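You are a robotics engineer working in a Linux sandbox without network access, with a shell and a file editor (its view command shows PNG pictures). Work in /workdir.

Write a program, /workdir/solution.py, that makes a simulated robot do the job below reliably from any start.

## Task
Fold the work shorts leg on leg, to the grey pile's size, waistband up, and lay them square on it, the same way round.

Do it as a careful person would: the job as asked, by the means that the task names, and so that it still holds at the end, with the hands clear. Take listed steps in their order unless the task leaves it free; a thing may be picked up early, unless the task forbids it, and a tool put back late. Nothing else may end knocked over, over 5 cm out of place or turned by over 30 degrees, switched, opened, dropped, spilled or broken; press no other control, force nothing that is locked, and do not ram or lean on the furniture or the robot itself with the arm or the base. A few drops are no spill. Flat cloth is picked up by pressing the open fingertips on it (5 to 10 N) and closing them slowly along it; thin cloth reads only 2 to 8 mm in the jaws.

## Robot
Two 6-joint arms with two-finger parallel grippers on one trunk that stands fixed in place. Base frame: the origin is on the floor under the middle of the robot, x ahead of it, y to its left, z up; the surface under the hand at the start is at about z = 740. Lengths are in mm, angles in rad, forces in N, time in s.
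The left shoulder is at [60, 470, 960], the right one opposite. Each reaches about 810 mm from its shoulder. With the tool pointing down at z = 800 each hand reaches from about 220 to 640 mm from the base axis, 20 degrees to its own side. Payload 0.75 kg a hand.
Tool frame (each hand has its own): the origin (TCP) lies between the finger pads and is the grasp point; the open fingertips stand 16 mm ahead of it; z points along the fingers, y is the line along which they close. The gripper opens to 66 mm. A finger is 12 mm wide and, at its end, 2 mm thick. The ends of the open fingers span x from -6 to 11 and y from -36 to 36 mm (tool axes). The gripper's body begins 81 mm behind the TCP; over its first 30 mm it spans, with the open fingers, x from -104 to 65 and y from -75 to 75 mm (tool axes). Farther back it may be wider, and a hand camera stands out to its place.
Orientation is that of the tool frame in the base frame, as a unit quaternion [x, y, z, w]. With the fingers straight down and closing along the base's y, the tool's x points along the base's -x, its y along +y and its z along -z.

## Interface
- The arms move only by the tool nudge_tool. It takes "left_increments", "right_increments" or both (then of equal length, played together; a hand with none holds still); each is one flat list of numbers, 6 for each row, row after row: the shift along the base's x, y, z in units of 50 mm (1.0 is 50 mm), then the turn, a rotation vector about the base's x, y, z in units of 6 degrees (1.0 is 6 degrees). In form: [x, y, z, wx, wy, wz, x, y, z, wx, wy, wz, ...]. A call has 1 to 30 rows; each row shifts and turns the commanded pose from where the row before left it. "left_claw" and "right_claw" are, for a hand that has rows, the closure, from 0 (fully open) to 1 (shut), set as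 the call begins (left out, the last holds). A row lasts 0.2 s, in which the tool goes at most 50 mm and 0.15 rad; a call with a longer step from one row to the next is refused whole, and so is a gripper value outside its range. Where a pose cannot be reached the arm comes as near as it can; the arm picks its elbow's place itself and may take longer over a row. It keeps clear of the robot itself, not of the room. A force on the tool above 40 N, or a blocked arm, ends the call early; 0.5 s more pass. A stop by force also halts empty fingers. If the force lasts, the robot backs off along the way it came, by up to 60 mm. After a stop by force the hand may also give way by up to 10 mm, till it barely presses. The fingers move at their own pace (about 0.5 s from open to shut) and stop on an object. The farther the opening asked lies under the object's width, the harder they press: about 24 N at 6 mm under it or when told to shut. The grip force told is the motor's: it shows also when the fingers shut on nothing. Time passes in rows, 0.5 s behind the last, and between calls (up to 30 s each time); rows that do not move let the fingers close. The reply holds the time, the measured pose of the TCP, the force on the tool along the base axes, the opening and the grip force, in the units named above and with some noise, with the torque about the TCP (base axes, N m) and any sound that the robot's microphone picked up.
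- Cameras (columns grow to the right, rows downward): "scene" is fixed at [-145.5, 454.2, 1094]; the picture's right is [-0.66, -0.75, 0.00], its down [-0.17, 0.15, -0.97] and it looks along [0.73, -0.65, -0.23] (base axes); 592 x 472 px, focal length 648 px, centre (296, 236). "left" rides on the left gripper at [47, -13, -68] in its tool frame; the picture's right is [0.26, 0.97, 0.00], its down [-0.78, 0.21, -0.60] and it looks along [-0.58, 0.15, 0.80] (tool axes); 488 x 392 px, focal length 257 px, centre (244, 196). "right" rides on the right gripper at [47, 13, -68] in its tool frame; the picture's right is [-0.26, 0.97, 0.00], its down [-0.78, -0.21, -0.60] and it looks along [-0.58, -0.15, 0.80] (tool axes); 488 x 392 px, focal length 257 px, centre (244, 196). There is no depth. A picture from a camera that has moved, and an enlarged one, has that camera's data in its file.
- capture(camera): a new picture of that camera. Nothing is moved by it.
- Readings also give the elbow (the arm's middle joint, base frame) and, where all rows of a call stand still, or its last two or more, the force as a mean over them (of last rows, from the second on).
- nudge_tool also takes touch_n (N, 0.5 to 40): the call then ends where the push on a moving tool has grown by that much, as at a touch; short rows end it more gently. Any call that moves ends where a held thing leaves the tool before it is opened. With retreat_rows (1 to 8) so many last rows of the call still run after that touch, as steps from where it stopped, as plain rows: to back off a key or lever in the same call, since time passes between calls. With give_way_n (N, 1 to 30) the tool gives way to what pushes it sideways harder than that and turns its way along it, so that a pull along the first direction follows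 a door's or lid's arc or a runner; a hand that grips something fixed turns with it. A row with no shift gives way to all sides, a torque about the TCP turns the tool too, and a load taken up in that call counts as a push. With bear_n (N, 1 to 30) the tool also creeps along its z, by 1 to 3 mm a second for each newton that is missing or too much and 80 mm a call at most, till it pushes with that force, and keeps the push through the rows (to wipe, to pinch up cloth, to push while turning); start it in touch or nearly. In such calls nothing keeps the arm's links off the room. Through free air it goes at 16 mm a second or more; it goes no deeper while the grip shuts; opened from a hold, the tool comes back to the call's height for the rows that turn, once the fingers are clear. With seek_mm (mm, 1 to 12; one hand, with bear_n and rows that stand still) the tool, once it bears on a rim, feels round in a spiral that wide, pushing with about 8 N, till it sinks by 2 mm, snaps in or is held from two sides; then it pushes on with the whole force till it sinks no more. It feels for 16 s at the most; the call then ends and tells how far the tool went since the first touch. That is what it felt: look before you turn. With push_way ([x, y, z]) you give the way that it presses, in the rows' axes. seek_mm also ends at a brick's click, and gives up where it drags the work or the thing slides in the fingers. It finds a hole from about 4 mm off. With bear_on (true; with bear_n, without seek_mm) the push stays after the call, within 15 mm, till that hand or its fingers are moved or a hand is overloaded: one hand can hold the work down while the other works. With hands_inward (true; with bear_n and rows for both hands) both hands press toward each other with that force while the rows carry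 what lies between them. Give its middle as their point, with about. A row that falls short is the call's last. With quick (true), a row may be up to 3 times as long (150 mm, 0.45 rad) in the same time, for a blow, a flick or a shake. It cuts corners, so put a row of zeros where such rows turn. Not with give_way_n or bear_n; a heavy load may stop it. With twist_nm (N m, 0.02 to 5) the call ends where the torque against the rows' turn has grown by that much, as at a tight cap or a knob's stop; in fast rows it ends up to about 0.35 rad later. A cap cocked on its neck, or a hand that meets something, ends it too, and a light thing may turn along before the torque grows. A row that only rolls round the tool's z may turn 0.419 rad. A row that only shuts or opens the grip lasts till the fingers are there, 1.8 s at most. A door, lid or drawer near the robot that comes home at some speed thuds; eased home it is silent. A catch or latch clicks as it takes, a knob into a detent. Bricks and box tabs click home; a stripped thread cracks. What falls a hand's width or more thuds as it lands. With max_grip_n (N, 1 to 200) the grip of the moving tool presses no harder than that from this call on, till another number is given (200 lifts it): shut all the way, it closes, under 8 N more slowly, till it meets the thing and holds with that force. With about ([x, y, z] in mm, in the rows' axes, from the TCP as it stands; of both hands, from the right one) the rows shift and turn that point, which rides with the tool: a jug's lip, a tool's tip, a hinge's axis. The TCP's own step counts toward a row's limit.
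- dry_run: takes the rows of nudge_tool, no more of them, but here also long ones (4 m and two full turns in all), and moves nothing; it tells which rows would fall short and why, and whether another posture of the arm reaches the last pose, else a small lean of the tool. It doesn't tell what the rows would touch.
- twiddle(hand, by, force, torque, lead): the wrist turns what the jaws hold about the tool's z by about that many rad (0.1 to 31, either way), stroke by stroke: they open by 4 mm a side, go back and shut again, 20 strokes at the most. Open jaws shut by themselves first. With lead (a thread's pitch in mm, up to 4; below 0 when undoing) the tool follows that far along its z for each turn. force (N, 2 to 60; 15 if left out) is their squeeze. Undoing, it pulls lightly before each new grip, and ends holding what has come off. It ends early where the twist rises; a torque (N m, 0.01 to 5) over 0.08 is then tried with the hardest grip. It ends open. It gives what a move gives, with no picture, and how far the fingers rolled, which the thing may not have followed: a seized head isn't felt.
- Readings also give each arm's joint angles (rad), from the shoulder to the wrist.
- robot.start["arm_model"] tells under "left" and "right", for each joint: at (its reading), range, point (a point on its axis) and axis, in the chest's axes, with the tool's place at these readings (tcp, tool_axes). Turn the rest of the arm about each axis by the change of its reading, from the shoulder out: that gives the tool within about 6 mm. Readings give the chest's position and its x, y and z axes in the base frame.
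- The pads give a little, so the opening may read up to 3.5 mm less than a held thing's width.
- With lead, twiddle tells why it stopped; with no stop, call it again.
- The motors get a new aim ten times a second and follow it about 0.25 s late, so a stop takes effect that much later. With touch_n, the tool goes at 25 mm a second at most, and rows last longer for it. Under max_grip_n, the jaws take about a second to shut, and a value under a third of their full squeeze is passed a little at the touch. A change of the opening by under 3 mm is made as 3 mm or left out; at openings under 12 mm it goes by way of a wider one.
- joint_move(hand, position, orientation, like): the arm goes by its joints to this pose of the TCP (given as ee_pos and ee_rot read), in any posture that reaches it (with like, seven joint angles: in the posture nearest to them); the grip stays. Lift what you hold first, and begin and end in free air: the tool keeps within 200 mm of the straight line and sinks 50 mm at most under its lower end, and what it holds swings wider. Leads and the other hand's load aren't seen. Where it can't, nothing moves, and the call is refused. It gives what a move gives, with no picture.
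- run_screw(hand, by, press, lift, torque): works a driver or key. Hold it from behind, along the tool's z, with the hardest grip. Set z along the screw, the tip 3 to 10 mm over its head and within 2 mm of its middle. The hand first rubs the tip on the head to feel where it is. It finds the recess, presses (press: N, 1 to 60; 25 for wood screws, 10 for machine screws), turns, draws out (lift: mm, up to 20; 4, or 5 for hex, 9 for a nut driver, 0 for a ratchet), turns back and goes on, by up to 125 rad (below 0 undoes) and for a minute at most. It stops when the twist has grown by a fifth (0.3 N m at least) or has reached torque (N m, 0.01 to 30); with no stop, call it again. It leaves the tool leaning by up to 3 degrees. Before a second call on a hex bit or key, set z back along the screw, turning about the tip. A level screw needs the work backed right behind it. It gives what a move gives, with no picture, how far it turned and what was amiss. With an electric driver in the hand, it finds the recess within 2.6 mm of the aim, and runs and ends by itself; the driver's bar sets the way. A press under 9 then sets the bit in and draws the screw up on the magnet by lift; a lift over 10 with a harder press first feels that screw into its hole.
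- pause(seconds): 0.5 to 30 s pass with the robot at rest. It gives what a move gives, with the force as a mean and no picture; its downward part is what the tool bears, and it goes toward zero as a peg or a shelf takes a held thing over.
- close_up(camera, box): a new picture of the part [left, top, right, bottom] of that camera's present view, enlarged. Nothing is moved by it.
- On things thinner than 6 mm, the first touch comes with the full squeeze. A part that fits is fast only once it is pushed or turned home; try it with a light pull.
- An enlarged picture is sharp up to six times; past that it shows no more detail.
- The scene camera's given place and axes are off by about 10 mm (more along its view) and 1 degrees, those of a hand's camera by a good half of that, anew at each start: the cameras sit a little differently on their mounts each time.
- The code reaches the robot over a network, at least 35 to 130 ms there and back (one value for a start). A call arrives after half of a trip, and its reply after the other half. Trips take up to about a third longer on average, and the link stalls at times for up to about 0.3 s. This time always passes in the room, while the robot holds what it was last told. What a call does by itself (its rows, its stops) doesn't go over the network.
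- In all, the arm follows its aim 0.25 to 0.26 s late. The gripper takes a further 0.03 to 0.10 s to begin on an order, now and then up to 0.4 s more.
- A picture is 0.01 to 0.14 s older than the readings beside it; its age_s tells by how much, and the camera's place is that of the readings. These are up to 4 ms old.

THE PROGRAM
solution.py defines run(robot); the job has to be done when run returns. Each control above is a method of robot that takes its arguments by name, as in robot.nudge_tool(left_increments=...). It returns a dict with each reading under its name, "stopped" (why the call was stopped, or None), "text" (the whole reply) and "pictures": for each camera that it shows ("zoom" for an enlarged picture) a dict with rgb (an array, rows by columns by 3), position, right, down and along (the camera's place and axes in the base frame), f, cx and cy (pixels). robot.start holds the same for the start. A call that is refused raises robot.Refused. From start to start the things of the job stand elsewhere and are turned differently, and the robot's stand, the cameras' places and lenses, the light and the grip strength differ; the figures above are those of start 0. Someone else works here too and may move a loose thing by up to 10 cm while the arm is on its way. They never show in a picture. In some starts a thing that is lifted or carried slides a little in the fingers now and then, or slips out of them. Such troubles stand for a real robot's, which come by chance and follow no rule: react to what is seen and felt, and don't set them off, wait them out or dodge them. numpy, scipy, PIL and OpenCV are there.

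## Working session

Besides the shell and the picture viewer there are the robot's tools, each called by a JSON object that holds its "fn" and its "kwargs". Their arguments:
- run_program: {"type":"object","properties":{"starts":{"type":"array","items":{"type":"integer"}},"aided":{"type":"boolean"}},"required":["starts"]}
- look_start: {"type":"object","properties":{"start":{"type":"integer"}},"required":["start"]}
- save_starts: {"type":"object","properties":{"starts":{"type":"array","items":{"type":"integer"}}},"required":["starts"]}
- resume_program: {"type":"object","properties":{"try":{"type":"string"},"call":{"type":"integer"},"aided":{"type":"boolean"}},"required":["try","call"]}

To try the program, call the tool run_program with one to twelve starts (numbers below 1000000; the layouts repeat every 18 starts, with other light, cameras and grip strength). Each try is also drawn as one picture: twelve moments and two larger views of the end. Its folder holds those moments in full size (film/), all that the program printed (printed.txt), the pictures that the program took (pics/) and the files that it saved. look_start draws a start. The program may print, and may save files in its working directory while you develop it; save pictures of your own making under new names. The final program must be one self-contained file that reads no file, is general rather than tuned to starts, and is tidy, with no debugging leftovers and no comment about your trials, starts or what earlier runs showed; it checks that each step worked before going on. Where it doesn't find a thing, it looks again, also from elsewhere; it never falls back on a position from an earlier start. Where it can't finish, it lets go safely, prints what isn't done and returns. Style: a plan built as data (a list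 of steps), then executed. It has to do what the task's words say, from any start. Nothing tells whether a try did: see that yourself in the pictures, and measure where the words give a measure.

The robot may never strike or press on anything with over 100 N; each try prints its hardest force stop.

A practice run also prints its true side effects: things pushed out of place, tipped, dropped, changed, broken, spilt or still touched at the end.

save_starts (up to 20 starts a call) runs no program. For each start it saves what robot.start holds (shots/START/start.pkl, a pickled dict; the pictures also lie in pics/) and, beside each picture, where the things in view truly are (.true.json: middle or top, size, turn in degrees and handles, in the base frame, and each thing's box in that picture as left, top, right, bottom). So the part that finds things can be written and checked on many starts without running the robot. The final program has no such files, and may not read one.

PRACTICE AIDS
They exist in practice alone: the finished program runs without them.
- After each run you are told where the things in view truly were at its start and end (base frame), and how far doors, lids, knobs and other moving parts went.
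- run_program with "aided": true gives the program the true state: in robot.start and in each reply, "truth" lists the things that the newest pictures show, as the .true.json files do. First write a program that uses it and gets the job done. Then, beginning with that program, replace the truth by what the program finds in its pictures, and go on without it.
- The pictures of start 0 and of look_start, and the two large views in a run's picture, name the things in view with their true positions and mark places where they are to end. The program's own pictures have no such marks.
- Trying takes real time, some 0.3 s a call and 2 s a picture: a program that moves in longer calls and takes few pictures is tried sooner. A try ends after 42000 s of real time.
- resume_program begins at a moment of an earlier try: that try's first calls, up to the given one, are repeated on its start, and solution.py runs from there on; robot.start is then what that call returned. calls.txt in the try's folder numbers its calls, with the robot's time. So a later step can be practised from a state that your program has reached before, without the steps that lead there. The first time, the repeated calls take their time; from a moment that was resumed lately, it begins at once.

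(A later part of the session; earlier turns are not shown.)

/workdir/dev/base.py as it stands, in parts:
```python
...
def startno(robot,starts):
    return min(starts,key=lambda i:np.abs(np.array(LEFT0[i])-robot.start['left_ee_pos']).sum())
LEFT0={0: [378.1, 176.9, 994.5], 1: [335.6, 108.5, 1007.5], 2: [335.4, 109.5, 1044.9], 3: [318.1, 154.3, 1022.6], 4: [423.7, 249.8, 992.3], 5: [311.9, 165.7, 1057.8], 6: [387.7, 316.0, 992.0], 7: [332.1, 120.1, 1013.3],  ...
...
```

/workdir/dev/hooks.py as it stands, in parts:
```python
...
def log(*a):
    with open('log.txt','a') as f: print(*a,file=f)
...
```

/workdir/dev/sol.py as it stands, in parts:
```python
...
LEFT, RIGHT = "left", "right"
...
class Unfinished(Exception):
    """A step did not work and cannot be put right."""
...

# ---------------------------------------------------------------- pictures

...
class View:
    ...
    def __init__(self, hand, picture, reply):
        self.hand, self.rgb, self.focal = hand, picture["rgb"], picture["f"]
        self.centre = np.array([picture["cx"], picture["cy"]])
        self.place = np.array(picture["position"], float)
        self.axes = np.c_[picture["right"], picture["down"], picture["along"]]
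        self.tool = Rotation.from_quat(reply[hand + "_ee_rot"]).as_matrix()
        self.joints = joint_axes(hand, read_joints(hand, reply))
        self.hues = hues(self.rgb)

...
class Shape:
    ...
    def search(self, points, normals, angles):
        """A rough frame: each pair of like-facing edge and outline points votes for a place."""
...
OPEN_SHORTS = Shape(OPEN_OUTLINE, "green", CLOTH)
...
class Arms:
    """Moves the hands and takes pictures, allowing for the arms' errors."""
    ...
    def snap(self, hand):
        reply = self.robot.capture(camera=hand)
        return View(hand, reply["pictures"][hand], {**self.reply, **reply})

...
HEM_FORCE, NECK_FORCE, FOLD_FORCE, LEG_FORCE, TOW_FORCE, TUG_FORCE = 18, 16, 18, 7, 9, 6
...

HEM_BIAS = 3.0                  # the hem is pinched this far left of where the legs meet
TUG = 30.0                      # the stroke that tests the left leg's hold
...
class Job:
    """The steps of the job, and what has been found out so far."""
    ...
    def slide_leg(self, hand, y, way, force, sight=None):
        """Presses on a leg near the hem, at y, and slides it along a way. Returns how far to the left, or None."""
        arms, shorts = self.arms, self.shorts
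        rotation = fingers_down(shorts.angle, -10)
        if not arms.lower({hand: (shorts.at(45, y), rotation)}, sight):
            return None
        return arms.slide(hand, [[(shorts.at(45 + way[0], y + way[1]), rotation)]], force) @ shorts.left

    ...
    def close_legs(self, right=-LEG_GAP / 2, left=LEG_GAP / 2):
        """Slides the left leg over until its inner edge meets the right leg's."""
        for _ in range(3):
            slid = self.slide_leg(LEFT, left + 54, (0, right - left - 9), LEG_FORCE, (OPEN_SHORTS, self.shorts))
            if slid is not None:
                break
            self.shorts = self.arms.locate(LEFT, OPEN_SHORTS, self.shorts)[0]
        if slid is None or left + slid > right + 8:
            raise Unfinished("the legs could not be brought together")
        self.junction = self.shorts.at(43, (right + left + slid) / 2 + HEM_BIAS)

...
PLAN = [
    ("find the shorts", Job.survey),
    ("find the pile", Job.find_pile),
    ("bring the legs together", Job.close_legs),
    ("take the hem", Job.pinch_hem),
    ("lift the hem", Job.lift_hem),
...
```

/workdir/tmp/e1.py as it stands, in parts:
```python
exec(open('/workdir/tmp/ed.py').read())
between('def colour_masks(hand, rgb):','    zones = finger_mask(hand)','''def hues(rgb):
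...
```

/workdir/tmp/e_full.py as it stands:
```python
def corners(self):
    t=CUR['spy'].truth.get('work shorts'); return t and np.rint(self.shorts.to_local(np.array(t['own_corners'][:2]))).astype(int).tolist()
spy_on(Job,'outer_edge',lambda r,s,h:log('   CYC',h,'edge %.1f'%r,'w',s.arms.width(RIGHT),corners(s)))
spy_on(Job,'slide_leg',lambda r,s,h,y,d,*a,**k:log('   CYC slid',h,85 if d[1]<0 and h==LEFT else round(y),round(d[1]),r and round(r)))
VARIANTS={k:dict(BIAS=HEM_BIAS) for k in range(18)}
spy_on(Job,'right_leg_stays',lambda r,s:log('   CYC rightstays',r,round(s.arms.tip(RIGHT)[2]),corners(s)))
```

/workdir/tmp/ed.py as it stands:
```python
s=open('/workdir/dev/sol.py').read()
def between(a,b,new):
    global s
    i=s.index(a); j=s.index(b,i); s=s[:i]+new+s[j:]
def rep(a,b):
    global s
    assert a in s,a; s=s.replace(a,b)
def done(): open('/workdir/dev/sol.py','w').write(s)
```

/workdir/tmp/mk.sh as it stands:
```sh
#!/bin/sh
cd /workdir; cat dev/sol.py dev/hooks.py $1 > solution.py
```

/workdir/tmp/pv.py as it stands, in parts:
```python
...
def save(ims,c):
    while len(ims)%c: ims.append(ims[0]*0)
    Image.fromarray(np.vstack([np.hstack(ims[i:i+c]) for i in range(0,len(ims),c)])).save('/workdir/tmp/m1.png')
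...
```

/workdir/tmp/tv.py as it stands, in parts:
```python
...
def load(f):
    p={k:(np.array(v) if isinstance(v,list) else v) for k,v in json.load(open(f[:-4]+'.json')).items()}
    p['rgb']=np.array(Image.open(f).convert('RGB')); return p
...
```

```bash
cd /workdir; cat > tmp/bite.py <<'E'
import re,ast,glob,sys,pickle,numpy as np
R=[]
for d in sorted(sum([glob.glob('runs/%s_*'%a) for a in sys.argv[1:]],[])):
    try: L=open(d+'/log.txt').read()
    except Exception: continue
    if 'STEP 3' not in L or 'CAL' not in L: continue
    cal=[float(x) for x in re.search(r'CAL \((.*?)\)',L)[1].split(',')]
    slid=int(re.search(r'CYC slid left 85 \S+ (\S+)',L)[1])
    part=L[L.index('STEP 3'):]; part=part[:part.index('STEP 4')] if 'STEP 4' in part else part
    P=[(np.array(m[1].split(),float),float(m[2]),float(m[3]),m[0]) for m in re.findall(r'n (\S*bear_n=18\S*) r \[(.*?)\].*roll=(\S+) M=(\S+)',part)]
    k=next(i for i,p in enumerate(P) if 'claw=1' in p[3])
    c=re.findall(r'CYC left edge (\S+) w (\S+) (\[\[.*\]\])',part)
    if len(c)<2: continue
    a,b=ast.literal_eval(c[0][2]),ast.literal_eval(c[1][2]); n=int(d.split('start')[1])
    R.append((n%18,d[5:8],n,cal,slid,P[0][1:3],P[k-1][1:3],P[k][1:3],(P[k][0]-P[0][0]).round(1).tolist()[:2],c[1][1],b[0],round(float(c[0][0])-float(c[1][0])),part.count('UNPINCH'),re.search(r'START \d+ (.*)',L)[1]))
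for r in sorted(R): print(*r)
E
python3 tmp/bite.py 056 072 082 090
```

```text
0 056 216 [188.0, 2.0, 0.3] -68 (0.4, -0.5) (-0.3, 0.31) (0.2, -0.03) [1.4, 4.5] 3.6 [-29, -268] 18 0 {'BIAS': 5}
0 072 252 [188.0, 2.0, 0.2] -67 (0.8, -0.55) (-0.1, 0.42) (0.5, 0.13) [1.6, 5.9] 3.4 [-30, -265] 15 0 {'BIAS': 5.0}
1 056 217 [183.0, -0.0, 0.1] -67 (0.3, -0.55) (-0.6, 0.27) (0.0, -0.03) [1.9, 4.7] 3.8 [-21, -265] 15 0 {'BIAS': 5}
2 072 254 [183.0, -3.0, -0.7] -68 (0.5, -0.53) (-0.3, 0.27) (0.3, -0.14) [1.8, 6.3] 7.9 [-20, -261] 15 0 {'BIAS': 5.0}
3 056 219 [182.0, 48.0, -0.2] -69 (0.6, -0.56) (-0.2, 0.27) (0.1, -0.1) [1.2, 4.4] 3.3 [-24, -262] 13 0 {'BIAS': 5}
4 056 220 [240.0, 47.0, -0.4] -65 (0.7, -0.62) (-0.3, -0.04) (0.1, -0.01) [1.6, 4.0] 3.5 [-35, -257] 15 0 {'BIAS': 5}
4 072 292 [239.0, 47.0, -0.5] -68 (0.4, -0.63) (-0.4, 0.09) (0.3, -0.14) [2.1, 4.2] 6.5 [-29, -262] 17 0 {'BIAS': 5.0}
4 072 310 [239.0, 47.0, -0.2] -67 (0.5, -0.74) (-0.3, 0.24) (-0.1, -0.15) [2.5, 4.2] 3.6 [-28, -257] 17 0 {'BIAS': 5.0}
4 082 346 [240.0, 47.0, -0.3] -67 (0.6, -0.48) (-0.1, 0.14) (0.6, -0.02) [2.3, 4.5] 3.3 [-27, -258] 16 0 {'BIAS': 5.0}
4 090 364 [240.0, 47.0, -0.4] -65 (0.7, -0.71) (-0.4, 0.18) (0.5, -0.06) [2.3, 6.7] 7.7 [-29, -258] 17 0 {'BIAS': 5.0}
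5 056 221 [234.0, 50.0, -0.8] -71 (0.3, -0.71) (-0.6, 0.41) (-0.2, -0.02) [2.5, 5.4] 3.8 [-26, -258] 12 0 {'BIAS': 5}
5 072 257 [234.0, 50.0, -0.8] -64 (0.5, -0.61) (-0.5, 0.29) (0.1, -0.02) [2.0, 3.3] 3.6 [-22, -261] 21 0 {'BIAS': 5.0}
5 090 347 [235.0, 50.0, -0.7] -64 (0.6, -0.67) (-0.6, 0.24) (-0.2, 0.01) [2.2, 3.5] 3.3 [-26, -259] 20 0 {'BIAS': 5.0}
6 056 222 [187.0, 100.0, 1.1] -66 (1.5, -0.78) (0.2, -0.3) (1.1, 0.03) [2.0, 5.1] 3.4 [-30, -261] 14 0 {'BIAS': 5}
6 072 258 [186.0, 100.0, 1.2] -66 (1.1, -0.7) (-0.2, -0.15) (0.6, -0.14) [0.9, 5.2] 6.3 [-34, -262] 13 0 {'BIAS': 5.0}
6 082 330 [186.0, 101.0, 1.1] -65 (1.3, -0.82) (0.1, -0.19) (1.2, -0.13) [1.8, 4.0] 3.4 [-30, -259] 13 0 {'BIAS': 5.0}
6 090 348 [187.0, 100.0, 1.0] -66 (1.1, -0.73) (-0.2, 0.06) (0.7, -0.06) [1.2, 4.9] 3.4 [-29, -262] 14 0 {'BIAS': 5.0}
7 056 223 [241.0, -53.0, -0.5] -69 (0.5, -0.55) (-0.4, 0.29) (0.2, -0.07) [1.7, 5.6] 3.4 [-28, -261] 12 0 {'BIAS': 5}
7 082 331 [242.0, -53.0, -0.6] -69 (0.3, -0.55) (-0.5, 0.22) (0.2, -0.02) [2.2, 6.8] 3.6 [-23, -260] 24 0 {'BIAS': 5.0}
7 090 349 [241.0, -53.0, -0.4] -67 (0.4, -0.55) (-0.7, 0.49) (-0.2, 0.01) [1.6, 4.8] 7.8 [-28, -265] 17 0 {'BIAS': 5.0}
8 056 224 [190.0, -3.0, 0.2] -66 (0.4, -0.53) (-0.5, 0.28) (-0.2, -0.07) [1.7, 3.8] 3.4 [-30, -265] 18 0 {'BIAS': 5}
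8 082 332 [189.0, -2.0, 0.0] -66 (0.8, -0.61) (-0.5, 0.18) (-0.1, -0.04) [2.6, 4.6] 6.6 [-35, -262] 18 0 {'BIAS': 5.0}
8 090 350 [189.0, -2.0, 0.0] -65 (0.6, -0.52) (-0.1, 0.26) (0.2, 0.05) [2.1, 5.7] 5.5 [-30, -257] 32 0 {'BIAS': 5.0}
9 082 333 [237.0, -52.0, -0.3] -66 (0.1, -0.44) (-0.4, 0.31) (-0.2, -0.13) [2.9, 3.9] 6.1 [-24, -266] 18 0 {'BIAS': 5.0}
9 090 351 [236.0, -52.0, 0.0] -67 (0.4, -0.43) (-0.1, 0.34) (0.2, -0.0) [2.7, 4.5] 3.5 [-28, -262] 19 0 {'BIAS': 5.0}
10 082 334 [182.0, 0.0, 0.2] -71 (0.5, -0.51) (-0.2, 0.23) (0.3, 0.01) [1.4, 4.3] 5.5 [-25, -264] 13 0 {'BIAS': 5.0}
10 090 352 [182.0, 0.0, -0.0] -67 (0.2, -0.47) (-0.5, 0.42) (-0.2, -0.12) [2.0, 5.5] 5.9 [-24, -264] 17 0 {'BIAS': 5.0}
11 082 335 [188.0, 0.0, -0.3] -67 (0.5, -0.38) (-0.2, 0.23) (0.5, -0.08) [1.5, 4.7] 3.5 [-26, -267] 15 0 {'BIAS': 5.0}
11 090 353 [187.0, -1.0, -0.3] -66 (0.6, -0.56) (-0.4, 0.4) (0.1, -0.12) [1.8, 4.3] 6.2 [-27, -267] 21 0 {'BIAS': 5.0}
12 056 228 [183.0, -51.0, -0.2] -68 (0.7, -0.66) (-0.6, 0.34) (0.3, 0.03) [2.0, 6.8] 6.1 [-14, -267] 24 0 {'BIAS': 5}
12 072 246 [184.0, -50.0, -0.4] -68 (0.3, -0.59) (-0.6, 0.21) (-0.2, -0.07) [1.7, 3.9] 3.4 [-13, -280] 13 0 {'BIAS': 5.0}
12 082 336 [186.0, -51.0, -0.5] -67 (0.3, -0.5) (-0.5, 0.28) (-0.1, 0.0) [1.6, 5.0] 4.5 [-14, -286] 19 0 {'BIAS': 5.0}
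12 090 354 [184.0, -50.0, -0.2] -65 (0.6, -0.61) (-0.6, 0.08) (0.0, -0.17) [1.5, 3.9] 4.4 [-13, -279] 19 0 {'BIAS': 5.0}
13 056 229 [189.0, -0.0, -0.7] -66 (0.4, -0.57) (-0.5, 0.36) (0.2, -0.09) [2.4, 6.2] 3.4 [-23, -268] 16 0 {'BIAS': 5}
13 072 247 [190.0, 0.0, -1.0] -67 (0.5, -0.54) (-0.2, 0.24) (0.4, -0.02) [1.7, 5.5] 3.5 [-24, -265] 16 0 {'BIAS': 5.0}
13 082 337 [191.0, -0.0, -0.7] -68 (0.2, -0.46) (-0.3, -0.16) (0.4, -0.16) [1.0, 4.5] 3.8 [-26, -269] 17 0 {'BIAS': 5.0}
13 090 355 [190.0, -1.0, -0.8] -68 (0.2, -0.62) (-0.6, 0.21) (-0.4, 0.03) [2.1, 5.1] 3.3 [-23, -270] 19 0 {'BIAS': 5.0}
14 072 248 [239.0, -54.0, -0.3] -69 (0.4, -0.62) (-0.6, 0.32) (0.1, -0.1) [2.5, 5.4] 8.2 [-26, -263] 12 0 {'BIAS': 5.0}
14 082 338 [238.0, -53.0, -0.3] -66 (0.1, -0.45) (-0.5, 0.4) (-0.1, 0.03) [2.7, 5.4] 7.8 [-29, -254] 11 0 {'BIAS': 5.0}
14 090 356 [239.0, -53.0, -0.2] -71 (0.4, -0.46) (-0.3, 0.03) (0.2, 0.02) [2.2, 3.1] 3.4 [-27, -263] 16 0 {'BIAS': 5.0}
15 072 249 [181.0, 0.0, 0.4] -70 (0.5, -0.64) (-0.6, 0.3) (0.2, 0.0) [0.7, 7.0] 5.3 [-18, -265] 23 0 {'BIAS': 5.0}
15 082 339 [181.0, 0.0, 0.5] -66 (0.3, -0.57) (-0.6, 0.31) (-0.2, -0.11) [1.6, 5.1] 3.5 [-17, -273] 14 0 {'BIAS': 5.0}
16 056 232 [235.0, -53.0, -0.6] -69 (0.2, -0.44) (-0.2, 0.13) (0.1, -0.02) [2.0, 3.6] 4.0 [-24, -263] 19 0 {'BIAS': 5}
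16 072 250 [233.0, -53.0, -0.7] -66 (0.2, -0.35) (-0.3, 0.31) (0.1, -0.14) [2.2, 4.0] 3.6 [-18, -265] 17 0 {'BIAS': 5.0}
16 090 358 [234.0, -52.0, -0.8] -68 (0.4, -0.45) (-0.3, 0.13) (0.3, -0.18) [2.1, 3.7] 3.5 [-18, -266] 17 0 {'BIAS': 5.0}
17 056 233 [238.0, 50.0, -1.1] -65 (0.5, -0.44) (-0.0, 0.16) (0.5, -0.1) [1.3, 3.6] 3.8 [-28, -260] 20 0 {'BIAS': 5}
17 072 251 [238.0, 49.0, -1.0] -64 (0.6, -0.61) (-0.3, 0.08) (0.3, 0.02) [1.9, 5.7] 3.6 [-25, -264] 17 0 {'BIAS': 5.0}
17 082 341 [239.0, 49.0, -1.1] -66 (0.8, -0.67) (0.0, 0.04) (0.8, -0.18) [2.4, 6.0] 3.9 [-28, -253] 17 0 {'BIAS': 5.0}
```

```bash
cd /workdir; for d in runs/08[89]_* runs/09[012]_*; do echo -n "$d "; grep -E 'EDGE \(1, -1, \(15, 115\), -250|CYC rightstays|CYC left edge .* w [0-9]\.|BITE' $d/log.txt | sed 's/EDGE (1, -1, (15, 115), -250)//; s/\([0-9]\.[0-9]\)[0-9]*/\1/g; s/CYC//' | tr -s ' \n' ' '; echo; done; ls runs/091_start354/pics runs/092_start353/pics | tr '\n' ' '
```

```text
runs/088_start336  spy_on(Job,'right_leg_stays',lambda r,s:log(' rightstays',r,round(s.arms.tip(RIGHT)[2]),corners(s))) 
runs/089_start336  -295.6 -294.9 rightstays True 834 [[-14, -286], [-70, 169]] left edge 210.6 w 4.5 [[-18, -269], [-69, 179]] -298.3 -283.9 rightstays False 833 [[-29, -247], [-78, 145]] 
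runs/090_start347  left edge 229.2 w 3.3 [[-26, -259], [-54, 207]] -254.1 -239.6 rightstays False 835 [[-37, -237], [-64, 175]] 
runs/090_start348  left edge 234.1 w 3.4 [[-29, -262], [-47, 210]] -270.8 -251.8 rightstays False 834 [[-42, -237], [-58, 184]] 
runs/090_start349  left edge 227.8 w 7.8 [[-28, -265], [-61, 207]] -271.8 -252.6 rightstays False 832 [[-43, -243], [-71, 178]] 
runs/090_start350  left edge 216.2 w 5.5 [[-30, -257], [-65, 188]] -280.9 -258.5 rightstays False 836 [[-44, -226], [-76, 156]] 
runs/090_start351  left edge 226.7 w 3.5 [[-28, -262], [-56, 203]] -265.1 -247.7 rightstays False 834 [[-41, -240], [-67, 171]] 
runs/090_start352  left edge 229.3 w 5.9 [[-24, -264], [-49, 207]] -267.4 -250.3 rightstays False 837 [[-40, -239], [-61, 176]] 
runs/090_start353  left edge 225.9 w 6.2 [[-27, -267], [-57, 203]] -271.3 -254.0 rightstays False 835 [[-45, -242], [-69, 172]] 
runs/090_start354  left edge 226.7 w 4.4 [[-13, -279], [-52, 203]] -289.4 -275.6 rightstays False 834 [[-28, -256], [-63, 172]] 
runs/090_start355  left edge 226.0 w 3.3 [[-23, -270], [-53, 201]] -275.9 -258.5 rightstays False 834 [[-37, -249], [-61, 173]] 
runs/090_start356  left edge 225.7 w 3.4 [[-27, -263], [-58, 204]] -284.0 -265.0 rightstays False 834 [[-41, -243], [-71, 174]] 
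runs/090_start358  left edge 224.3 w 3.5 [[-18, -266], [-57, 202]] -281.6 -260.8 rightstays False 833 [[-33, -243], [-69, 172]] 
runs/090_start364  left edge 230.2 w 7.7 [[-29, -258], [-58, 210]] -264.3 -248.0 rightstays False 834 [[-43, -237], [-69, 184]] 
runs/091_start354  BITE above 66.0 [[2, -318], [-35, 240]] BITE level 65.5 [[2, -317], [-35, 240]] BITE shut 6.2 [[-15, -278], [-44, 220]] BITE up 5.2 [[-21, -271], [-55, 203]] 
runs/092_start353  BITE above 66.0 [[0, -317], [-40, 240]] BITE level 65.3 [[0, -315], [-40, 240]] BITE shut 3.7 [[-17, -277], [-47, 216]] BITE up 3.5 [[-19, -273], [-53, 205]] 
runs/091_start354/pics: 040_left.json 040_left.png 045_right.json 045_right.png 046_scene.json 046_scene.png 049_right.json 049_right.png 050_scene.json 050_scene.png 055_right.json 055_right.png 056_scene.json 056_scene.png 061_right.json 061_right.png 062_scene.json 062_scene.png 063_scene.json 063_scene.png  runs/092_start353/pics: 043_left.json 043_left.png 048_right.json 048_right.png 049_scene.json 049_scene.png 052_right.json 052_right.png 053_scene.json 053_scene.png 057_right.json 057_right.png 058_scene.json 058_scene.png 063_right.json 063_right.png 064_scene.json 064_scene.png 065_scene.json 065_scene.png 
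```

{"fn": "save_starts", "kwargs": {"starts": [1002,1020,1038,1056,1074,1092,1110,1128,1146,1164,1182,1200]}}

```text
shots/1002: start.pkl, pics/000_scene.true.json, pics/000_right.true.json, pics/000_left.true.json
shots/1020: start.pkl, pics/000_scene.true.json, pics/000_right.true.json, pics/000_left.true.json
shots/1038: start.pkl, pics/000_scene.true.json, pics/000_right.true.json, pics/000_left.true.json
shots/1056: start.pkl, pics/000_scene.true.json, pics/000_right.true.json, pics/000_left.true.json
shots/1074: start.pkl, pics/000_scene.true.json, pics/000_right.true.json, pics/000_left.true.json
shots/1092: start.pkl, pics/000_scene.true.json, pics/000_right.true.json, pics/000_left.true.json
shots/1110: start.pkl, pics/000_scene.true.json, pics/000_right.true.json, pics/000_left.true.json
shots/1128: start.pkl, pics/000_scene.true.json, pics/000_right.true.json, pics/000_left.true.json
shots/1146: start.pkl, pics/000_scene.true.json, pics/000_right.true.json, pics/000_left.true.json
shots/1164: start.pkl, pics/000_scene.true.json, pics/000_right.true.json, pics/000_left.true.json
shots/1182: start.pkl, pics/000_scene.true.json, pics/000_right.true.json, pics/000_left.true.json
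shots/1200: start.pkl, pics/000_scene.true.json, pics/000_right.true.json, pics/000_left.true.json
```

```bash
cd /workdir; python3 - <<'E'
exec(open('/workdir/tmp/ed.py').read())
rep("(0, right - left - 9)","(0, right - left - LEG_OVERLAP)")
rep("HEM_BIAS = 3.0 ","LEG_OVERLAP = 9.0               # the left leg is slid this far past the right one's edge\nHEM_BIAS = 3.0 ")
rep("""            slid = self.slide_leg(LEFT, left + 54, (0, right - left - LEG_OVERLAP), LEG_FORCE, (OPEN_SHORTS, self.shorts))
""","""            way = 0, right - left - LEG_OVERLAP
            slid = self.slide_leg(LEFT, left + 54, way, LEG_FORCE, (OPEN_SHORTS, self.shorts))
""")
done()
import pickle
for n in (1002,1020,1038):
    s=pickle.load(open(f'shots/{n}/start.pkl','rb')); print(n%18,s['left_ee_pos'],s['pictures']['scene']['position'],s['pictures']['left']['f'],s['pictures']['left']['rgb'].mean((0,1)))
E
```

```text
12 [335.9, 107.4, 989.7] [ 696.  -570.3 1031.3] 257.4 [86.8589568  86.63370379 70.62928132]
12 [341.9, 84.3, 980.7] [ 559.7  529.9 1141.6] 257.4 [82.58026828 85.36660986 70.19258636]
12 [344.4, 74.7, 1039.5] [ 580.1 -639.8 1126.4] 257.4 [99.67450443 95.89791214 73.74598005]
```

```bash
cd /workdir; cat > tmp/vary.py <<'E'
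# vary.py "starts" "variants" -> python on stdout
import sys,pickle
S,V=eval(sys.argv[1]),eval(sys.argv[2])
P={n:pickle.load(open(f'/workdir/shots/{n}/start.pkl','rb'))['left_ee_pos'] for n in S}
print('LAYOUT=',{n:tuple(p[:2]) for n,p in P.items()}); print('ZS=',{n:p[2] for n,p in P.items()})
print('VARIANTS=',{n:V[i%len(V)] for i,n in enumerate(S)})
E
cat > tmp/e_first.py <<'E'
def rls(self):
    self.arms.snap(RIGHT); log('   FIRST',corners(self)); raise Unfinished('x')
Job.right_leg_stays=rls
def unp(self,*a): rls(CUR['job'])
Arms.unpinch=unp
Job.withdraw=lambda s:None
_low=Arms.pinch
def pinch(self,*a): self.snap(RIGHT); _low(self,*a)
Arms.pinch=pinch
PLAN.pop(1)
E
(cat tmp/e_full.py tmp/e_first.py; python3 tmp/vary.py "range(1002,1201,18)" "[dict(LEG_OVERLAP=9,HEM_BIAS=0),dict(LEG_OVERLAP=9,HEM_BIAS=-3),dict(LEG_OVERLAP=19,HEM_BIAS=3),dict(LEG_OVERLAP=29,HEM_BIAS=3)]") > tmp/var2.py; tmp/mk.sh tmp/var2.py
```

```text
(no output)
```

{"fn": "run_program", "kwargs": {"starts": [1002,1020,1038,1056,1074,1092,1110,1128,1146,1164,1182,1200], "aided": true}}

```text
start 1002: the program ran to its end; ended at 81 s after 57 calls; force stops 0; side effects: shorts is still touched; picture: runs/095_start1002/film.png
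truly, at the start (base frame, mm): work shorts middle [423.0, -50.0, 743.0], its own corners (two of the hem, then the upper outer ends) [[185.0, -367.0, 746.0], [185.0, 267.0, 746.0], [665.0, 148.0, 747.0], [664.0, -245.0, 750.0]], the middle of its top edge [665.0, -50.0, 743.0], 100% lying open; scrap tray middle [280.0, -470.0, 756.0], turned -90.0 degrees; folded shorts middle [374.0, 437.0, 764.0], turned -93.0 degrees; folded shorts middle [368.0, 443.0, 748.0], turned -96.0 degrees; new gear middle [500.0, -580.0, 765.0], turned -70.0 degrees
truly, at the end (base frame, mm): work shorts middle [403.0, -66.0, 747.0], its own corners (two of the hem, then the upper outer ends) [[164.0, -318.0, 752.0], [127.0, 151.0, 747.0], [615.0, 149.0, 746.0], [652.0, -244.0, 750.0]], the middle of its top edge [650.0, -48.0, 743.0], 91% lying open; folded shorts middle [374.0, 437.0, 764.0], turned -93.0 degrees; folded shorts middle [368.0, 443.0, 748.0], turned -96.0 degrees
FAIL take the hem x

start 1020: the program ran to its end; ended at 82 s after 57 calls; force stops 0; side effects: shorts is still touched; picture: runs/095_start1020/film.png
truly, at the start (base frame, mm): work shorts middle [423.0, -50.0, 743.0], its own corners (two of the hem, then the upper outer ends) [[185.0, -367.0, 746.0], [185.0, 267.0, 746.0], [665.0, 148.0, 747.0], [664.0, -245.0, 750.0]], the middle of its top edge [665.0, -50.0, 743.0], 100% lying open; folded shorts middle [374.0, 437.0, 764.0], turned -93.0 degrees; folded shorts middle [368.0, 443.0, 748.0], turned -96.0 degrees
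truly, at the end (base frame, mm): work shorts middle [404.0, -68.0, 747.0], its own corners (two of the hem, then the upper outer ends) [[167.0, -325.0, 750.0], [127.0, 149.0, 747.0], [615.0, 148.0, 746.0], [654.0, -246.0, 750.0]], the middle of its top edge [651.0, -49.0, 743.0], 91% lying open; folded shorts middle [374.0, 437.0, 764.0], turned -93.0 degrees; folded shorts middle [368.0, 443.0, 748.0], turned -96.0 degrees; scrap tray middle [280.0, -470.0, 756.0], turned -90.0 degrees
FAIL take the hem x

start 1038: the program ran to its end; ended at 82 s after 57 calls; force stops 0; side effects: shorts is still touched; picture: runs/095_start1038/film.png
truly, at the start (base frame, mm): work shorts middle [423.0, -50.0, 743.0], its own corners (two of the hem, then the upper outer ends) [[185.0, -367.0, 746.0], [185.0, 267.0, 746.0], [665.0, 148.0, 747.0], [664.0, -245.0, 750.0]], the middle of its top edge [665.0, -50.0, 743.0], 100% lying open; scrap tray middle [280.0, -470.0, 756.0], turned -90.0 degrees; new gear middle [500.0, -580.0, 765.0], turned -70.0 degrees
truly, at the end (base frame, mm): work shorts middle [405.0, -70.0, 747.0], its own corners (two of the hem, then the upper outer ends) [[167.0, -327.0, 755.0], [130.0, 140.0, 755.0], [618.0, 147.0, 747.0], [653.0, -246.0, 749.0]], the middle of its top edge [653.0, -50.0, 743.0], 92% lying open; folded shorts middle [374.0, 437.0, 764.0], turned -93.0 degrees; folded shorts middle [368.0, 443.0, 748.0], turned -96.0 degrees
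FAIL take the hem x

start 1056: the program ran to its end; ended at 84 s after 58 calls; force stops 0; side effects: shorts is still touched; picture: runs/095_start1056/film.png
truly, at the start (base frame, mm): work shorts middle [423.0, -50.0, 743.0], its own corners (two of the hem, then the upper outer ends) [[185.0, -367.0, 746.0], [185.0, 267.0, 746.0], [665.0, 148.0, 747.0], [664.0, -245.0, 750.0]], the middle of its top edge [665.0, -50.0, 743.0], 100% lying open; scrap tray middle [280.0, -470.0, 756.0], turned -90.0 degrees
truly, at the end (base frame, mm): work shorts middle [403.0, -76.0, 748.0], its own corners (two of the hem, then the upper outer ends) [[167.0, -329.0, 754.0], [119.0, 120.0, 741.0], [610.0, 145.0, 746.0], [653.0, -247.0, 749.0]], the middle of its top edge [653.0, -50.0, 743.0], 89% lying open; folded shorts middle [374.0, 437.0, 764.0], turned -93.0 degrees; folded shorts middle [368.0, 443.0, 748.0], turned -96.0 degrees; scrap tray middle [280.0, -470.0, 756.0], turned -90.0 degrees
FAIL take the hem x

start 1074: the program ran to its end; ended at 78 s after 57 calls; force stops 0; side effects: shorts is still touched; picture: runs/095_start1074/film.png
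truly, at the start (base frame, mm): work shorts middle [423.0, -50.0, 743.0], its own corners (two of the hem, then the upper outer ends) [[185.0, -367.0, 746.0], [185.0, 267.0, 746.0], [665.0, 148.0, 747.0], [664.0, -245.0, 750.0]], the middle of its top edge [665.0, -50.0, 743.0], 100% lying open; scrap tray middle [280.0, -470.0, 756.0], turned -90.0 degrees; folded shorts middle [374.0, 437.0, 764.0], turned -93.0 degrees; folded shorts middle [368.0, 443.0, 748.0], turned -96.0 degrees; new gear middle [500.0, -580.0, 765.0], turned -70.0 degrees
truly, at the end (base frame, mm): work shorts middle [404.0, -66.0, 747.0], its own corners (two of the hem, then the upper outer ends) [[163.0, -319.0, 750.0], [129.0, 152.0, 744.0], [617.0, 149.0, 746.0], [651.0, -244.0, 749.0]], the middle of its top edge [651.0, -48.0, 743.0], 91% lying open; folded shorts middle [374.0, 437.0, 764.0], turned -93.0 degrees; folded shorts middle [368.0, 443.0, 748.0], turned -96.0 degrees; scrap tray middle [280.0, -470.0, 756.0], turned -90.0 degrees
FAIL take the hem x

start 1092: the program ran to its end; ended at 83 s after 57 calls; force stops 0; side effects: shorts is still touched; picture: runs/095_start1092/film.png
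truly, at the start (base frame, mm): work shorts middle [423.0, -50.0, 743.0], its own corners (two of the hem, then the upper outer ends) [[185.0, -367.0, 746.0], [185.0, 267.0, 746.0], [665.0, 148.0, 747.0], [664.0, -245.0, 750.0]], the middle of its top edge [665.0, -50.0, 743.0], 100% lying open; scrap tray middle [280.0, -470.0, 756.0], turned -90.0 degrees; new gear middle [500.0, -580.0, 765.0], turned -70.0 degrees; folded shorts middle [374.0, 437.0, 764.0], turned -93.0 degrees
truly, at the end (base frame, mm): work shorts middle [406.0, -69.0, 747.0], its own corners (two of the hem, then the upper outer ends) [[167.0, -326.0, 752.0], [130.0, 143.0, 756.0], [619.0, 147.0, 749.0], [654.0, -246.0, 749.0]], the middle of its top edge [654.0, -49.0, 743.0], 91% lying open; folded shorts middle [374.0, 437.0, 764.0], turned -93.0 degrees; folded shorts middle [368.0, 443.0, 748.0], turned -96.0 degrees
FAIL take the hem x

start 1110: the program ran to its end; ended at 82 s after 57 calls; force stops 0; side effects: shorts is still touched; picture: runs/095_start1110/film.png
truly, at the start (base frame, mm): work shorts middle [423.0, -50.0, 743.0], its own corners (two of the hem, then the upper outer ends) [[185.0, -367.0, 746.0], [185.0, 267.0, 746.0], [665.0, 148.0, 747.0], [664.0, -245.0, 750.0]], the middle of its top edge [665.0, -50.0, 743.0], 100% lying open; scrap tray middle [280.0, -470.0, 756.0], turned -90.0 degrees; folded shorts middle [374.0, 437.0, 764.0], turned -93.0 degrees
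truly, at the end (base frame, mm): work shorts middle [405.0, -67.0, 748.0], its own corners (two of the hem, then the upper outer ends) [[163.0, -320.0, 755.0], [131.0, 146.0, 756.0], [619.0, 147.0, 747.0], [650.0, -246.0, 750.0]], the middle of its top edge [653.0, -50.0, 743.0], 91% lying open; folded shorts middle [374.0, 437.0, 764.0], turned -93.0 degrees; folded shorts middle [368.0, 443.0, 748.0], turned -96.0 degrees
FAIL take the hem x

start 1128: the program ran to its end; ended at 80 s after 57 calls; force stops 0; side effects: shorts is still touched; picture: runs/095_start1128/film.png
truly, at the start (base frame, mm): work shorts middle [423.0, -50.0, 743.0], its own corners (two of the hem, then the upper outer ends) [[185.0, -367.0, 746.0], [185.0, 267.0, 746.0], [665.0, 148.0, 747.0], [664.0, -245.0, 750.0]], the middle of its top edge [665.0, -50.0, 743.0], 100% lying open; scrap tray middle [280.0, -470.0, 756.0], turned -90.0 degrees; folded shorts middle [374.0, 437.0, 764.0], turned -93.0 degrees; folded shorts middle [368.0, 443.0, 748.0], turned -96.0 degrees
truly, at the end (base frame, mm): work shorts middle [401.0, -76.0, 748.0], its own corners (two of the hem, then the upper outer ends) [[165.0, -330.0, 752.0], [115.0, 117.0, 740.0], [605.0, 146.0, 746.0], [651.0, -245.0, 749.0]], the middle of its top edge [650.0, -48.0, 743.0], 89% lying open; folded shorts middle [374.0, 437.0, 764.0], turned -93.0 degrees; folded shorts middle [368.0, 443.0, 748.0], turned -96.0 degrees; scrap tray middle [280.0, -470.0, 756.0], turned -90.0 degrees
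FAIL take the hem x

start 1146: the program ran to its end; ended at 83 s after 57 calls; force stops 0; side effects: shorts is still touched; picture: runs/095_start1146/film.png
truly, at the start (base frame, mm): work shorts middle [423.0, -50.0, 743.0], its own corners (two of the hem, then the upper outer ends) [[185.0, -367.0, 746.0], [185.0, 267.0, 746.0], [665.0, 148.0, 747.0], [664.0, -245.0, 750.0]], the middle of its top edge [665.0, -50.0, 743.0], 100% lying open; scrap tray middle [280.0, -470.0, 756.0], turned -90.0 degrees; folded shorts middle [374.0, 437.0, 764.0], turned -93.0 degrees; folded shorts middle [368.0, 443.0, 748.0], turned -96.0 degrees
truly, at the end (base frame, mm): work shorts middle [403.0, -67.0, 747.0], its own corners (two of the hem, then the upper outer ends) [[164.0, -319.0, 754.0], [126.0, 149.0, 745.0], [615.0, 149.0, 746.0], [652.0, -244.0, 749.0]], the middle of its top edge [651.0, -48.0, 743.0], 91% lying open; folded shorts middle [374.0, 437.0, 764.0], turned -93.0 degrees; folded shorts middle [368.0, 443.0, 748.0], turned -96.0 degrees
FAIL take the hem x

start 1164: the program ran to its end; ended at 77 s after 56 calls; force stops 0; side effects: shorts is still touched; picture: runs/095_start1164/film.png
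truly, at the start (base frame, mm): work shorts middle [423.0, -50.0, 743.0], its own corners (two of the hem, then the upper outer ends) [[185.0, -367.0, 746.0], [185.0, 267.0, 746.0], [665.0, 148.0, 747.0], [664.0, -245.0, 750.0]], the middle of its top edge [665.0, -50.0, 743.0], 100% lying open; scrap tray middle [280.0, -470.0, 756.0], turned -90.0 degrees; folded shorts middle [374.0, 437.0, 764.0], turned -93.0 degrees; folded shorts middle [368.0, 443.0, 748.0], turned -96.0 degrees
truly, at the end (base frame, mm): work shorts middle [403.0, -69.0, 747.0], its own corners (two of the hem, then the upper outer ends) [[163.0, -323.0, 744.0], [125.0, 143.0, 742.0], [614.0, 147.0, 746.0], [652.0, -245.0, 749.0]], the middle of its top edge [652.0, -49.0, 743.0], 91% lying open; folded shorts middle [374.0, 437.0, 764.0], turned -93.0 degrees; folded shorts middle [368.0, 443.0, 748.0], turned -96.0 degrees; scrap tray middle [280.0, -470.0, 756.0], turned -90.0 degrees
FAIL take the hem x

start 1182: the program ran to its end; ended at 82 s after 57 calls; force stops 0; side effects: shorts is still touched; picture: runs/095_start1182/film.png
truly, at the start (base frame, mm): work shorts middle [423.0, -50.0, 743.0], its own corners (two of the hem, then the upper outer ends) [[185.0, -367.0, 746.0], [185.0, 267.0, 746.0], [665.0, 148.0, 747.0], [664.0, -245.0, 750.0]], the middle of its top edge [665.0, -50.0, 743.0], 100% lying open; scrap tray middle [280.0, -470.0, 756.0], turned -90.0 degrees
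truly, at the end (base frame, mm): work shorts middle [403.0, -71.0, 747.0], its own corners (two of the hem, then the upper outer ends) [[165.0, -323.0, 756.0], [126.0, 140.0, 741.0], [614.0, 147.0, 746.0], [651.0, -246.0, 749.0]], the middle of its top edge [651.0, -49.0, 743.0], 91% lying open; folded shorts middle [374.0, 437.0, 764.0], turned -93.0 degrees; folded shorts middle [368.0, 443.0, 748.0], turned -96.0 degrees; scrap tray middle [280.0, -470.0, 756.0], turned -90.0 degrees
FAIL take the hem x

start 1200: the program ran to its end; ended at 85 s after 57 calls; force stops 0; side effects: shorts is still touched; picture: runs/095_start1200/film.png
truly, at the start (base frame, mm): work shorts middle [423.0, -50.0, 743.0], its own corners (two of the hem, then the upper outer ends) [[185.0, -367.0, 746.0], [185.0, 267.0, 746.0], [665.0, 148.0, 747.0], [664.0, -245.0, 750.0]], the middle of its top edge [665.0, -50.0, 743.0], 100% lying open; scrap tray middle [280.0, -470.0, 756.0], turned -90.0 degrees; folded shorts middle [374.0, 437.0, 764.0], turned -93.0 degrees; folded shorts middle [368.0, 443.0, 748.0], turned -96.0 degrees
truly, at the end (base frame, mm): work shorts middle [403.0, -74.0, 748.0], its own corners (two of the hem, then the upper outer ends) [[166.0, -327.0, 755.0], [117.0, 122.0, 748.0], [609.0, 146.0, 747.0], [653.0, -245.0, 749.0]], the middle of its top edge [651.0, -49.0, 743.0], 90% lying open; folded shorts middle [374.0, 437.0, 764.0], turned -93.0 degrees; folded shorts middle [368.0, 443.0, 748.0], turned -96.0 degrees
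FAIL take the hem x
```

```bash
cd /workdir; cp dev/sol.py solution.py; python3 tmp/bite.py 095; cat tmp/lastp.py; python3 - <<'E'
from PIL import Image
import glob
ims=[]
for n in (1002,1020,1038,1056):
    f=sorted(glob.glob(f'/workdir/runs/095_start{n}/pics/*_right.png'))
    ims+= [Image.open(f[-2]),Image.open(f[-1])]
M=Image.new('RGB',(488*4,392*2))
for i,im in enumerate(ims): M.paste(im,(488*(i//2),392*(i%2)))
M.save('/workdir/tmp/m1.png')
E
```

```text
import sys,glob,numpy as np,cv2
from PIL import Image
k=int(sys.argv[1]); ims=[]
for d in sys.argv[2:]:
    f=sorted(glob.glob(d+'/pics/*_left.png'))[k]
    im=np.array(Image.open(f).convert('RGB')).astype(float); im=np.clip(im*(160/np.percentile(im,85)),0,255).astype('u1')
    im=np.ascontiguousarray(im[:340,24:464]); cv2.putText(im,f[5:].replace('/pics',''),(5,14),0,.5,(255,255,255)); ims.append(im)
while len(ims)%3: ims.append(ims[0]*0)
Image.fromarray(np.vstack([np.hstack(ims[i:i+3]) for i in range(0,len(ims),3)])).save('tmp/m2.png')
```

View /workdir/tmp/m1.png

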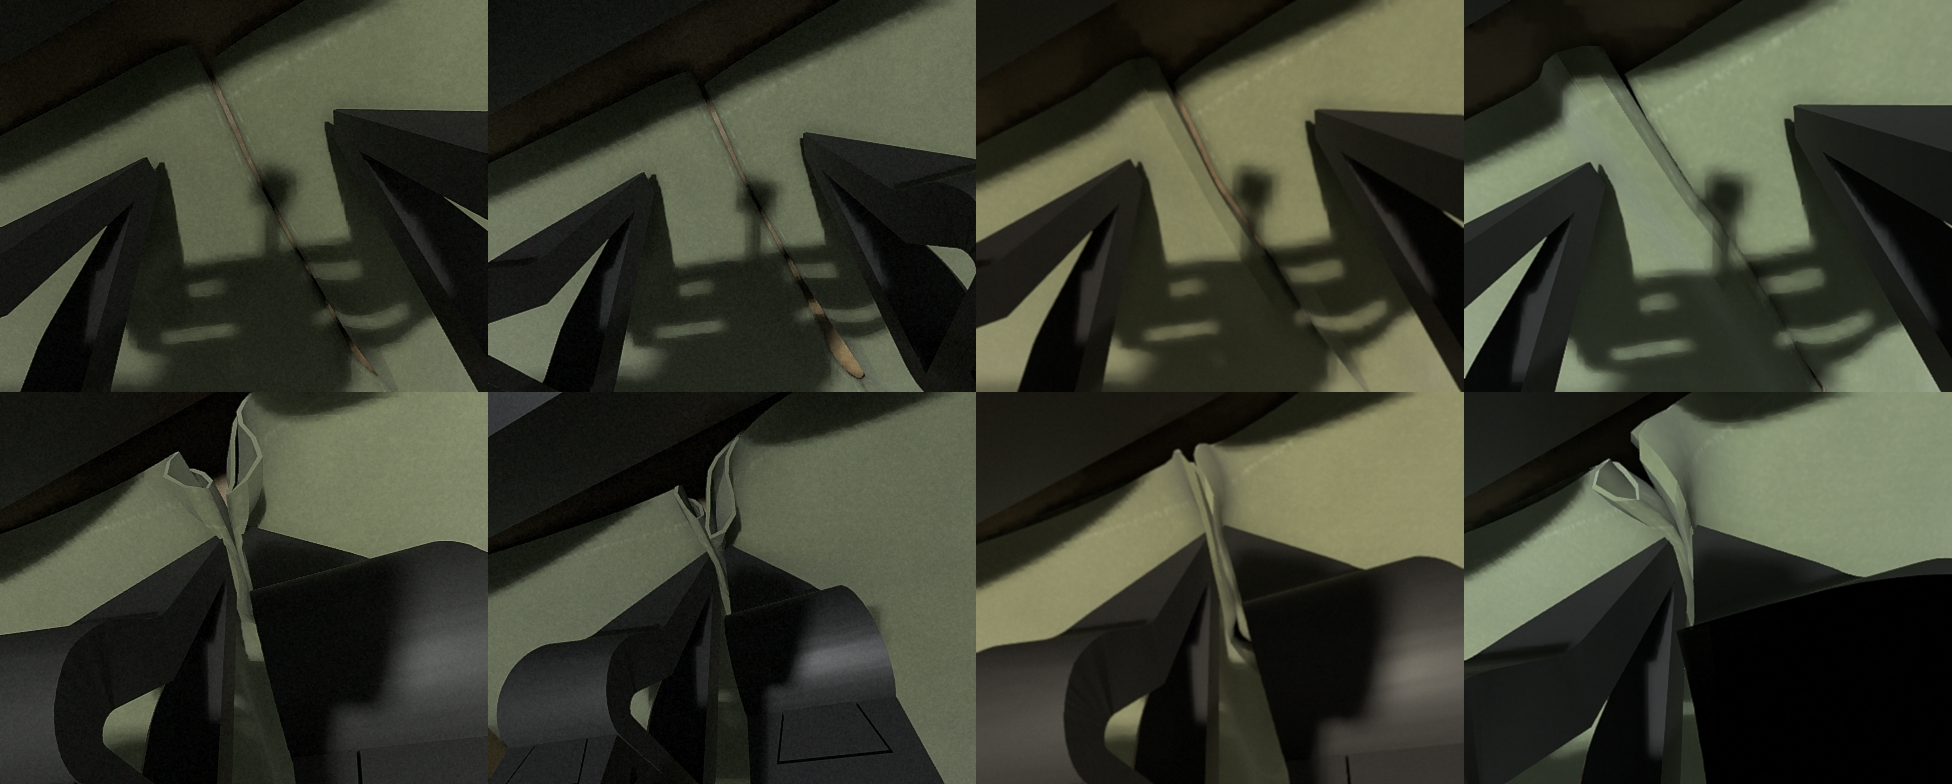

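```bash
cd /workdir; sed -i "s/if 'STEP 3' not in L/if ' pinch_hem after' not in L/; s/L.index('STEP 3')/L.index(' pinch_hem after')/; s/part.index('STEP 4')\] if 'STEP 4' in part/part.index(' lift_hem after')] if ' lift_hem after' in part/" tmp/bite.py; python3 tmp/bite.py 095; for d in runs/095_*; do echo -n "$d "; grep -E 'CYC left edge' $d/log.txt | tr -s ' \n' ' '; echo; done
```

```text
12 095 1002 [183.0, -50.0, -0.1] -65 (0.5, -0.6) (-0.6, 0.41) (-0.1, -0.11) [2.5, 5.8] 3.4 [-19, -268] 20 0 {'LEG_OVERLAP': 9, 'HEM_BIAS': 0}
12 095 1020 [184.0, -51.0, -0.1] -66 (0.4, -0.49) (-0.5, 0.45) (0.1, -0.01) [2.2, 5.4] 3.8 [-16, -274] 18 0 {'LEG_OVERLAP': 9, 'HEM_BIAS': -3}
12 095 1038 [185.0, -51.0, -0.4] -77 (0.4, -0.62) (-0.6, 0.33) (-0.5, -0.08) [0.8, 3.5] 3.6 [-16, -276] 14 0 {'LEG_OVERLAP': 19, 'HEM_BIAS': 3}
12 095 1056 [183.0, -50.0, -0.4] -88 (0.6, -0.65) (-0.9, 0.27) (-0.1, 0.03) [1.7, 5.4] 4.5 [-14, -279] 24 0 {'LEG_OVERLAP': 29, 'HEM_BIAS': 3}
12 095 1074 [185.0, -49.0, -0.7] -67 (0.2, -0.57) (-0.6, 0.23) (-0.2, -0.03) [1.8, 5.4] 6.5 [-19, -270] 20 0 {'LEG_OVERLAP': 9, 'HEM_BIAS': 0}
12 095 1092 [187.0, -51.0, -0.8] -68 (0.3, -0.54) (-0.5, 0.26) (-0.2, 0.06) [2.6, 5.9] 3.4 [-16, -275] 21 0 {'LEG_OVERLAP': 9, 'HEM_BIAS': -3}
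12 095 1110 [185.0, -51.0, -0.5] -77 (0.1, -0.5) (-0.6, 0.1) (-0.1, -0.06) [1.3, 5.1] 3.6 [-20, -269] 10 0 {'LEG_OVERLAP': 19, 'HEM_BIAS': 3}
12 095 1128 [185.0, -49.0, -0.6] -87 (0.3, -0.61) (-0.7, 0.29) (-0.4, -0.07) [1.2, 4.9] 4.4 [-18, -281] 23 0 {'LEG_OVERLAP': 29, 'HEM_BIAS': 3}
12 095 1146 [184.0, -51.0, -0.3] -68 (0.6, -0.58) (-0.5, 0.46) (0.3, -0.03) [2.0, 6.6] 3.5 [-19, -268] 20 0 {'LEG_OVERLAP': 9, 'HEM_BIAS': 0}
12 095 1164 [186.0, -51.0, -0.3] -67 (0.2, -0.41) (-0.4, 0.29) (0.4, -0.07) [2.4, 6.4] 4.2 [-21, -272] 26 0 {'LEG_OVERLAP': 9, 'HEM_BIAS': -3}
12 095 1182 [186.0, -51.0, -0.4] -79 (0.2, -0.54) (-0.5, 0.28) (-0.1, -0.0) [1.7, 3.5] 3.4 [-19, -272] 16 0 {'LEG_OVERLAP': 19, 'HEM_BIAS': 3}
12 095 1200 [185.0, -51.0, -0.5] -85 (0.2, -0.53) (-0.6, 0.36) (0.1, -0.06) [1.1, 5.9] 4.7 [-17, -277] 22 0 {'LEG_OVERLAP': 29, 'HEM_BIAS': 3}
runs/095_start1002  CYC left edge 246.0 w 66.1 [[2, -318], [-34, 240]] CYC left edge 226.2 w 3.4 [[-19, -268], [-57, 201]] 
runs/095_start1020  CYC left edge 244.4 w 66.1 [[2, -317], [-35, 239]] CYC left edge 225.9 w 3.8 [[-16, -274], [-57, 200]] 
runs/095_start1038  CYC left edge 232.6 w 66.0 [[2, -317], [-44, 222]] CYC left edge 219.1 w 3.6 [[-16, -276], [-57, 190]] 
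runs/095_start1056  CYC left edge 225.0 w 66.0 [[4, -318], [-46, 210]] CYC left edge 201.0 w 4.5 [[-14, -279], [-65, 169]] 
runs/095_start1074  CYC left edge 243.2 w 66.0 [[4, -319], [-39, 235]] CYC left edge 223.7 w 6.5 [[-19, -270], [-59, 201]] 
runs/095_start1092  CYC left edge 241.6 w 66.0 [[3, -317], [-40, 236]] CYC left edge 220.9 w 3.4 [[-16, -275], [-59, 194]] 
runs/095_start1110  CYC left edge 233.6 w 66.0 [[2, -317], [-44, 223]] CYC left edge 223.3 w 3.6 [[-20, -269], [-56, 196]] 
runs/095_start1128  CYC left edge 223.4 w 66.0 [[3, -319], [-50, 209]] CYC left edge 200.7 w 4.4 [[-18, -281], [-72, 166]] 
runs/095_start1146  CYC left edge 242.5 w 66.1 [[2, -317], [-35, 235]] CYC left edge 222.7 w 3.5 [[-19, -268], [-59, 199]] 
runs/095_start1164  CYC left edge 242.4 w 66.1 [[1, -317], [-39, 237]] CYC left edge 216.7 w 4.2 [[-21, -272], [-62, 194]] 
runs/095_start1182  CYC left edge 232.0 w 66.1 [[1, -317], [-46, 222]] CYC left edge 215.7 w 3.4 [[-19, -272], [-62, 191]] 
runs/095_start1200  CYC left edge 226.0 w 66.0 [[3, -317], [-47, 212]] CYC left edge 204.3 w 4.7 [[-17, -277], [-70, 172]] 
```

```bash
cd /workdir; (cat tmp/e_full.py tmp/e_first.py; echo "HEM_BIAS=0; VARIANTS={}") > tmp/var2.py; tmp/mk.sh tmp/var2.py; python3 -c "print([(n,n%18) for n in (1003,1004,1005,1006,1007,1008,1009,1011,1012,1014,1015,1019)])"
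```

```text
[(1003, 13), (1004, 14), (1005, 15), (1006, 16), (1007, 17), (1008, 0), (1009, 1), (1011, 3), (1012, 4), (1014, 6), (1015, 7), (1019, 11)]
```

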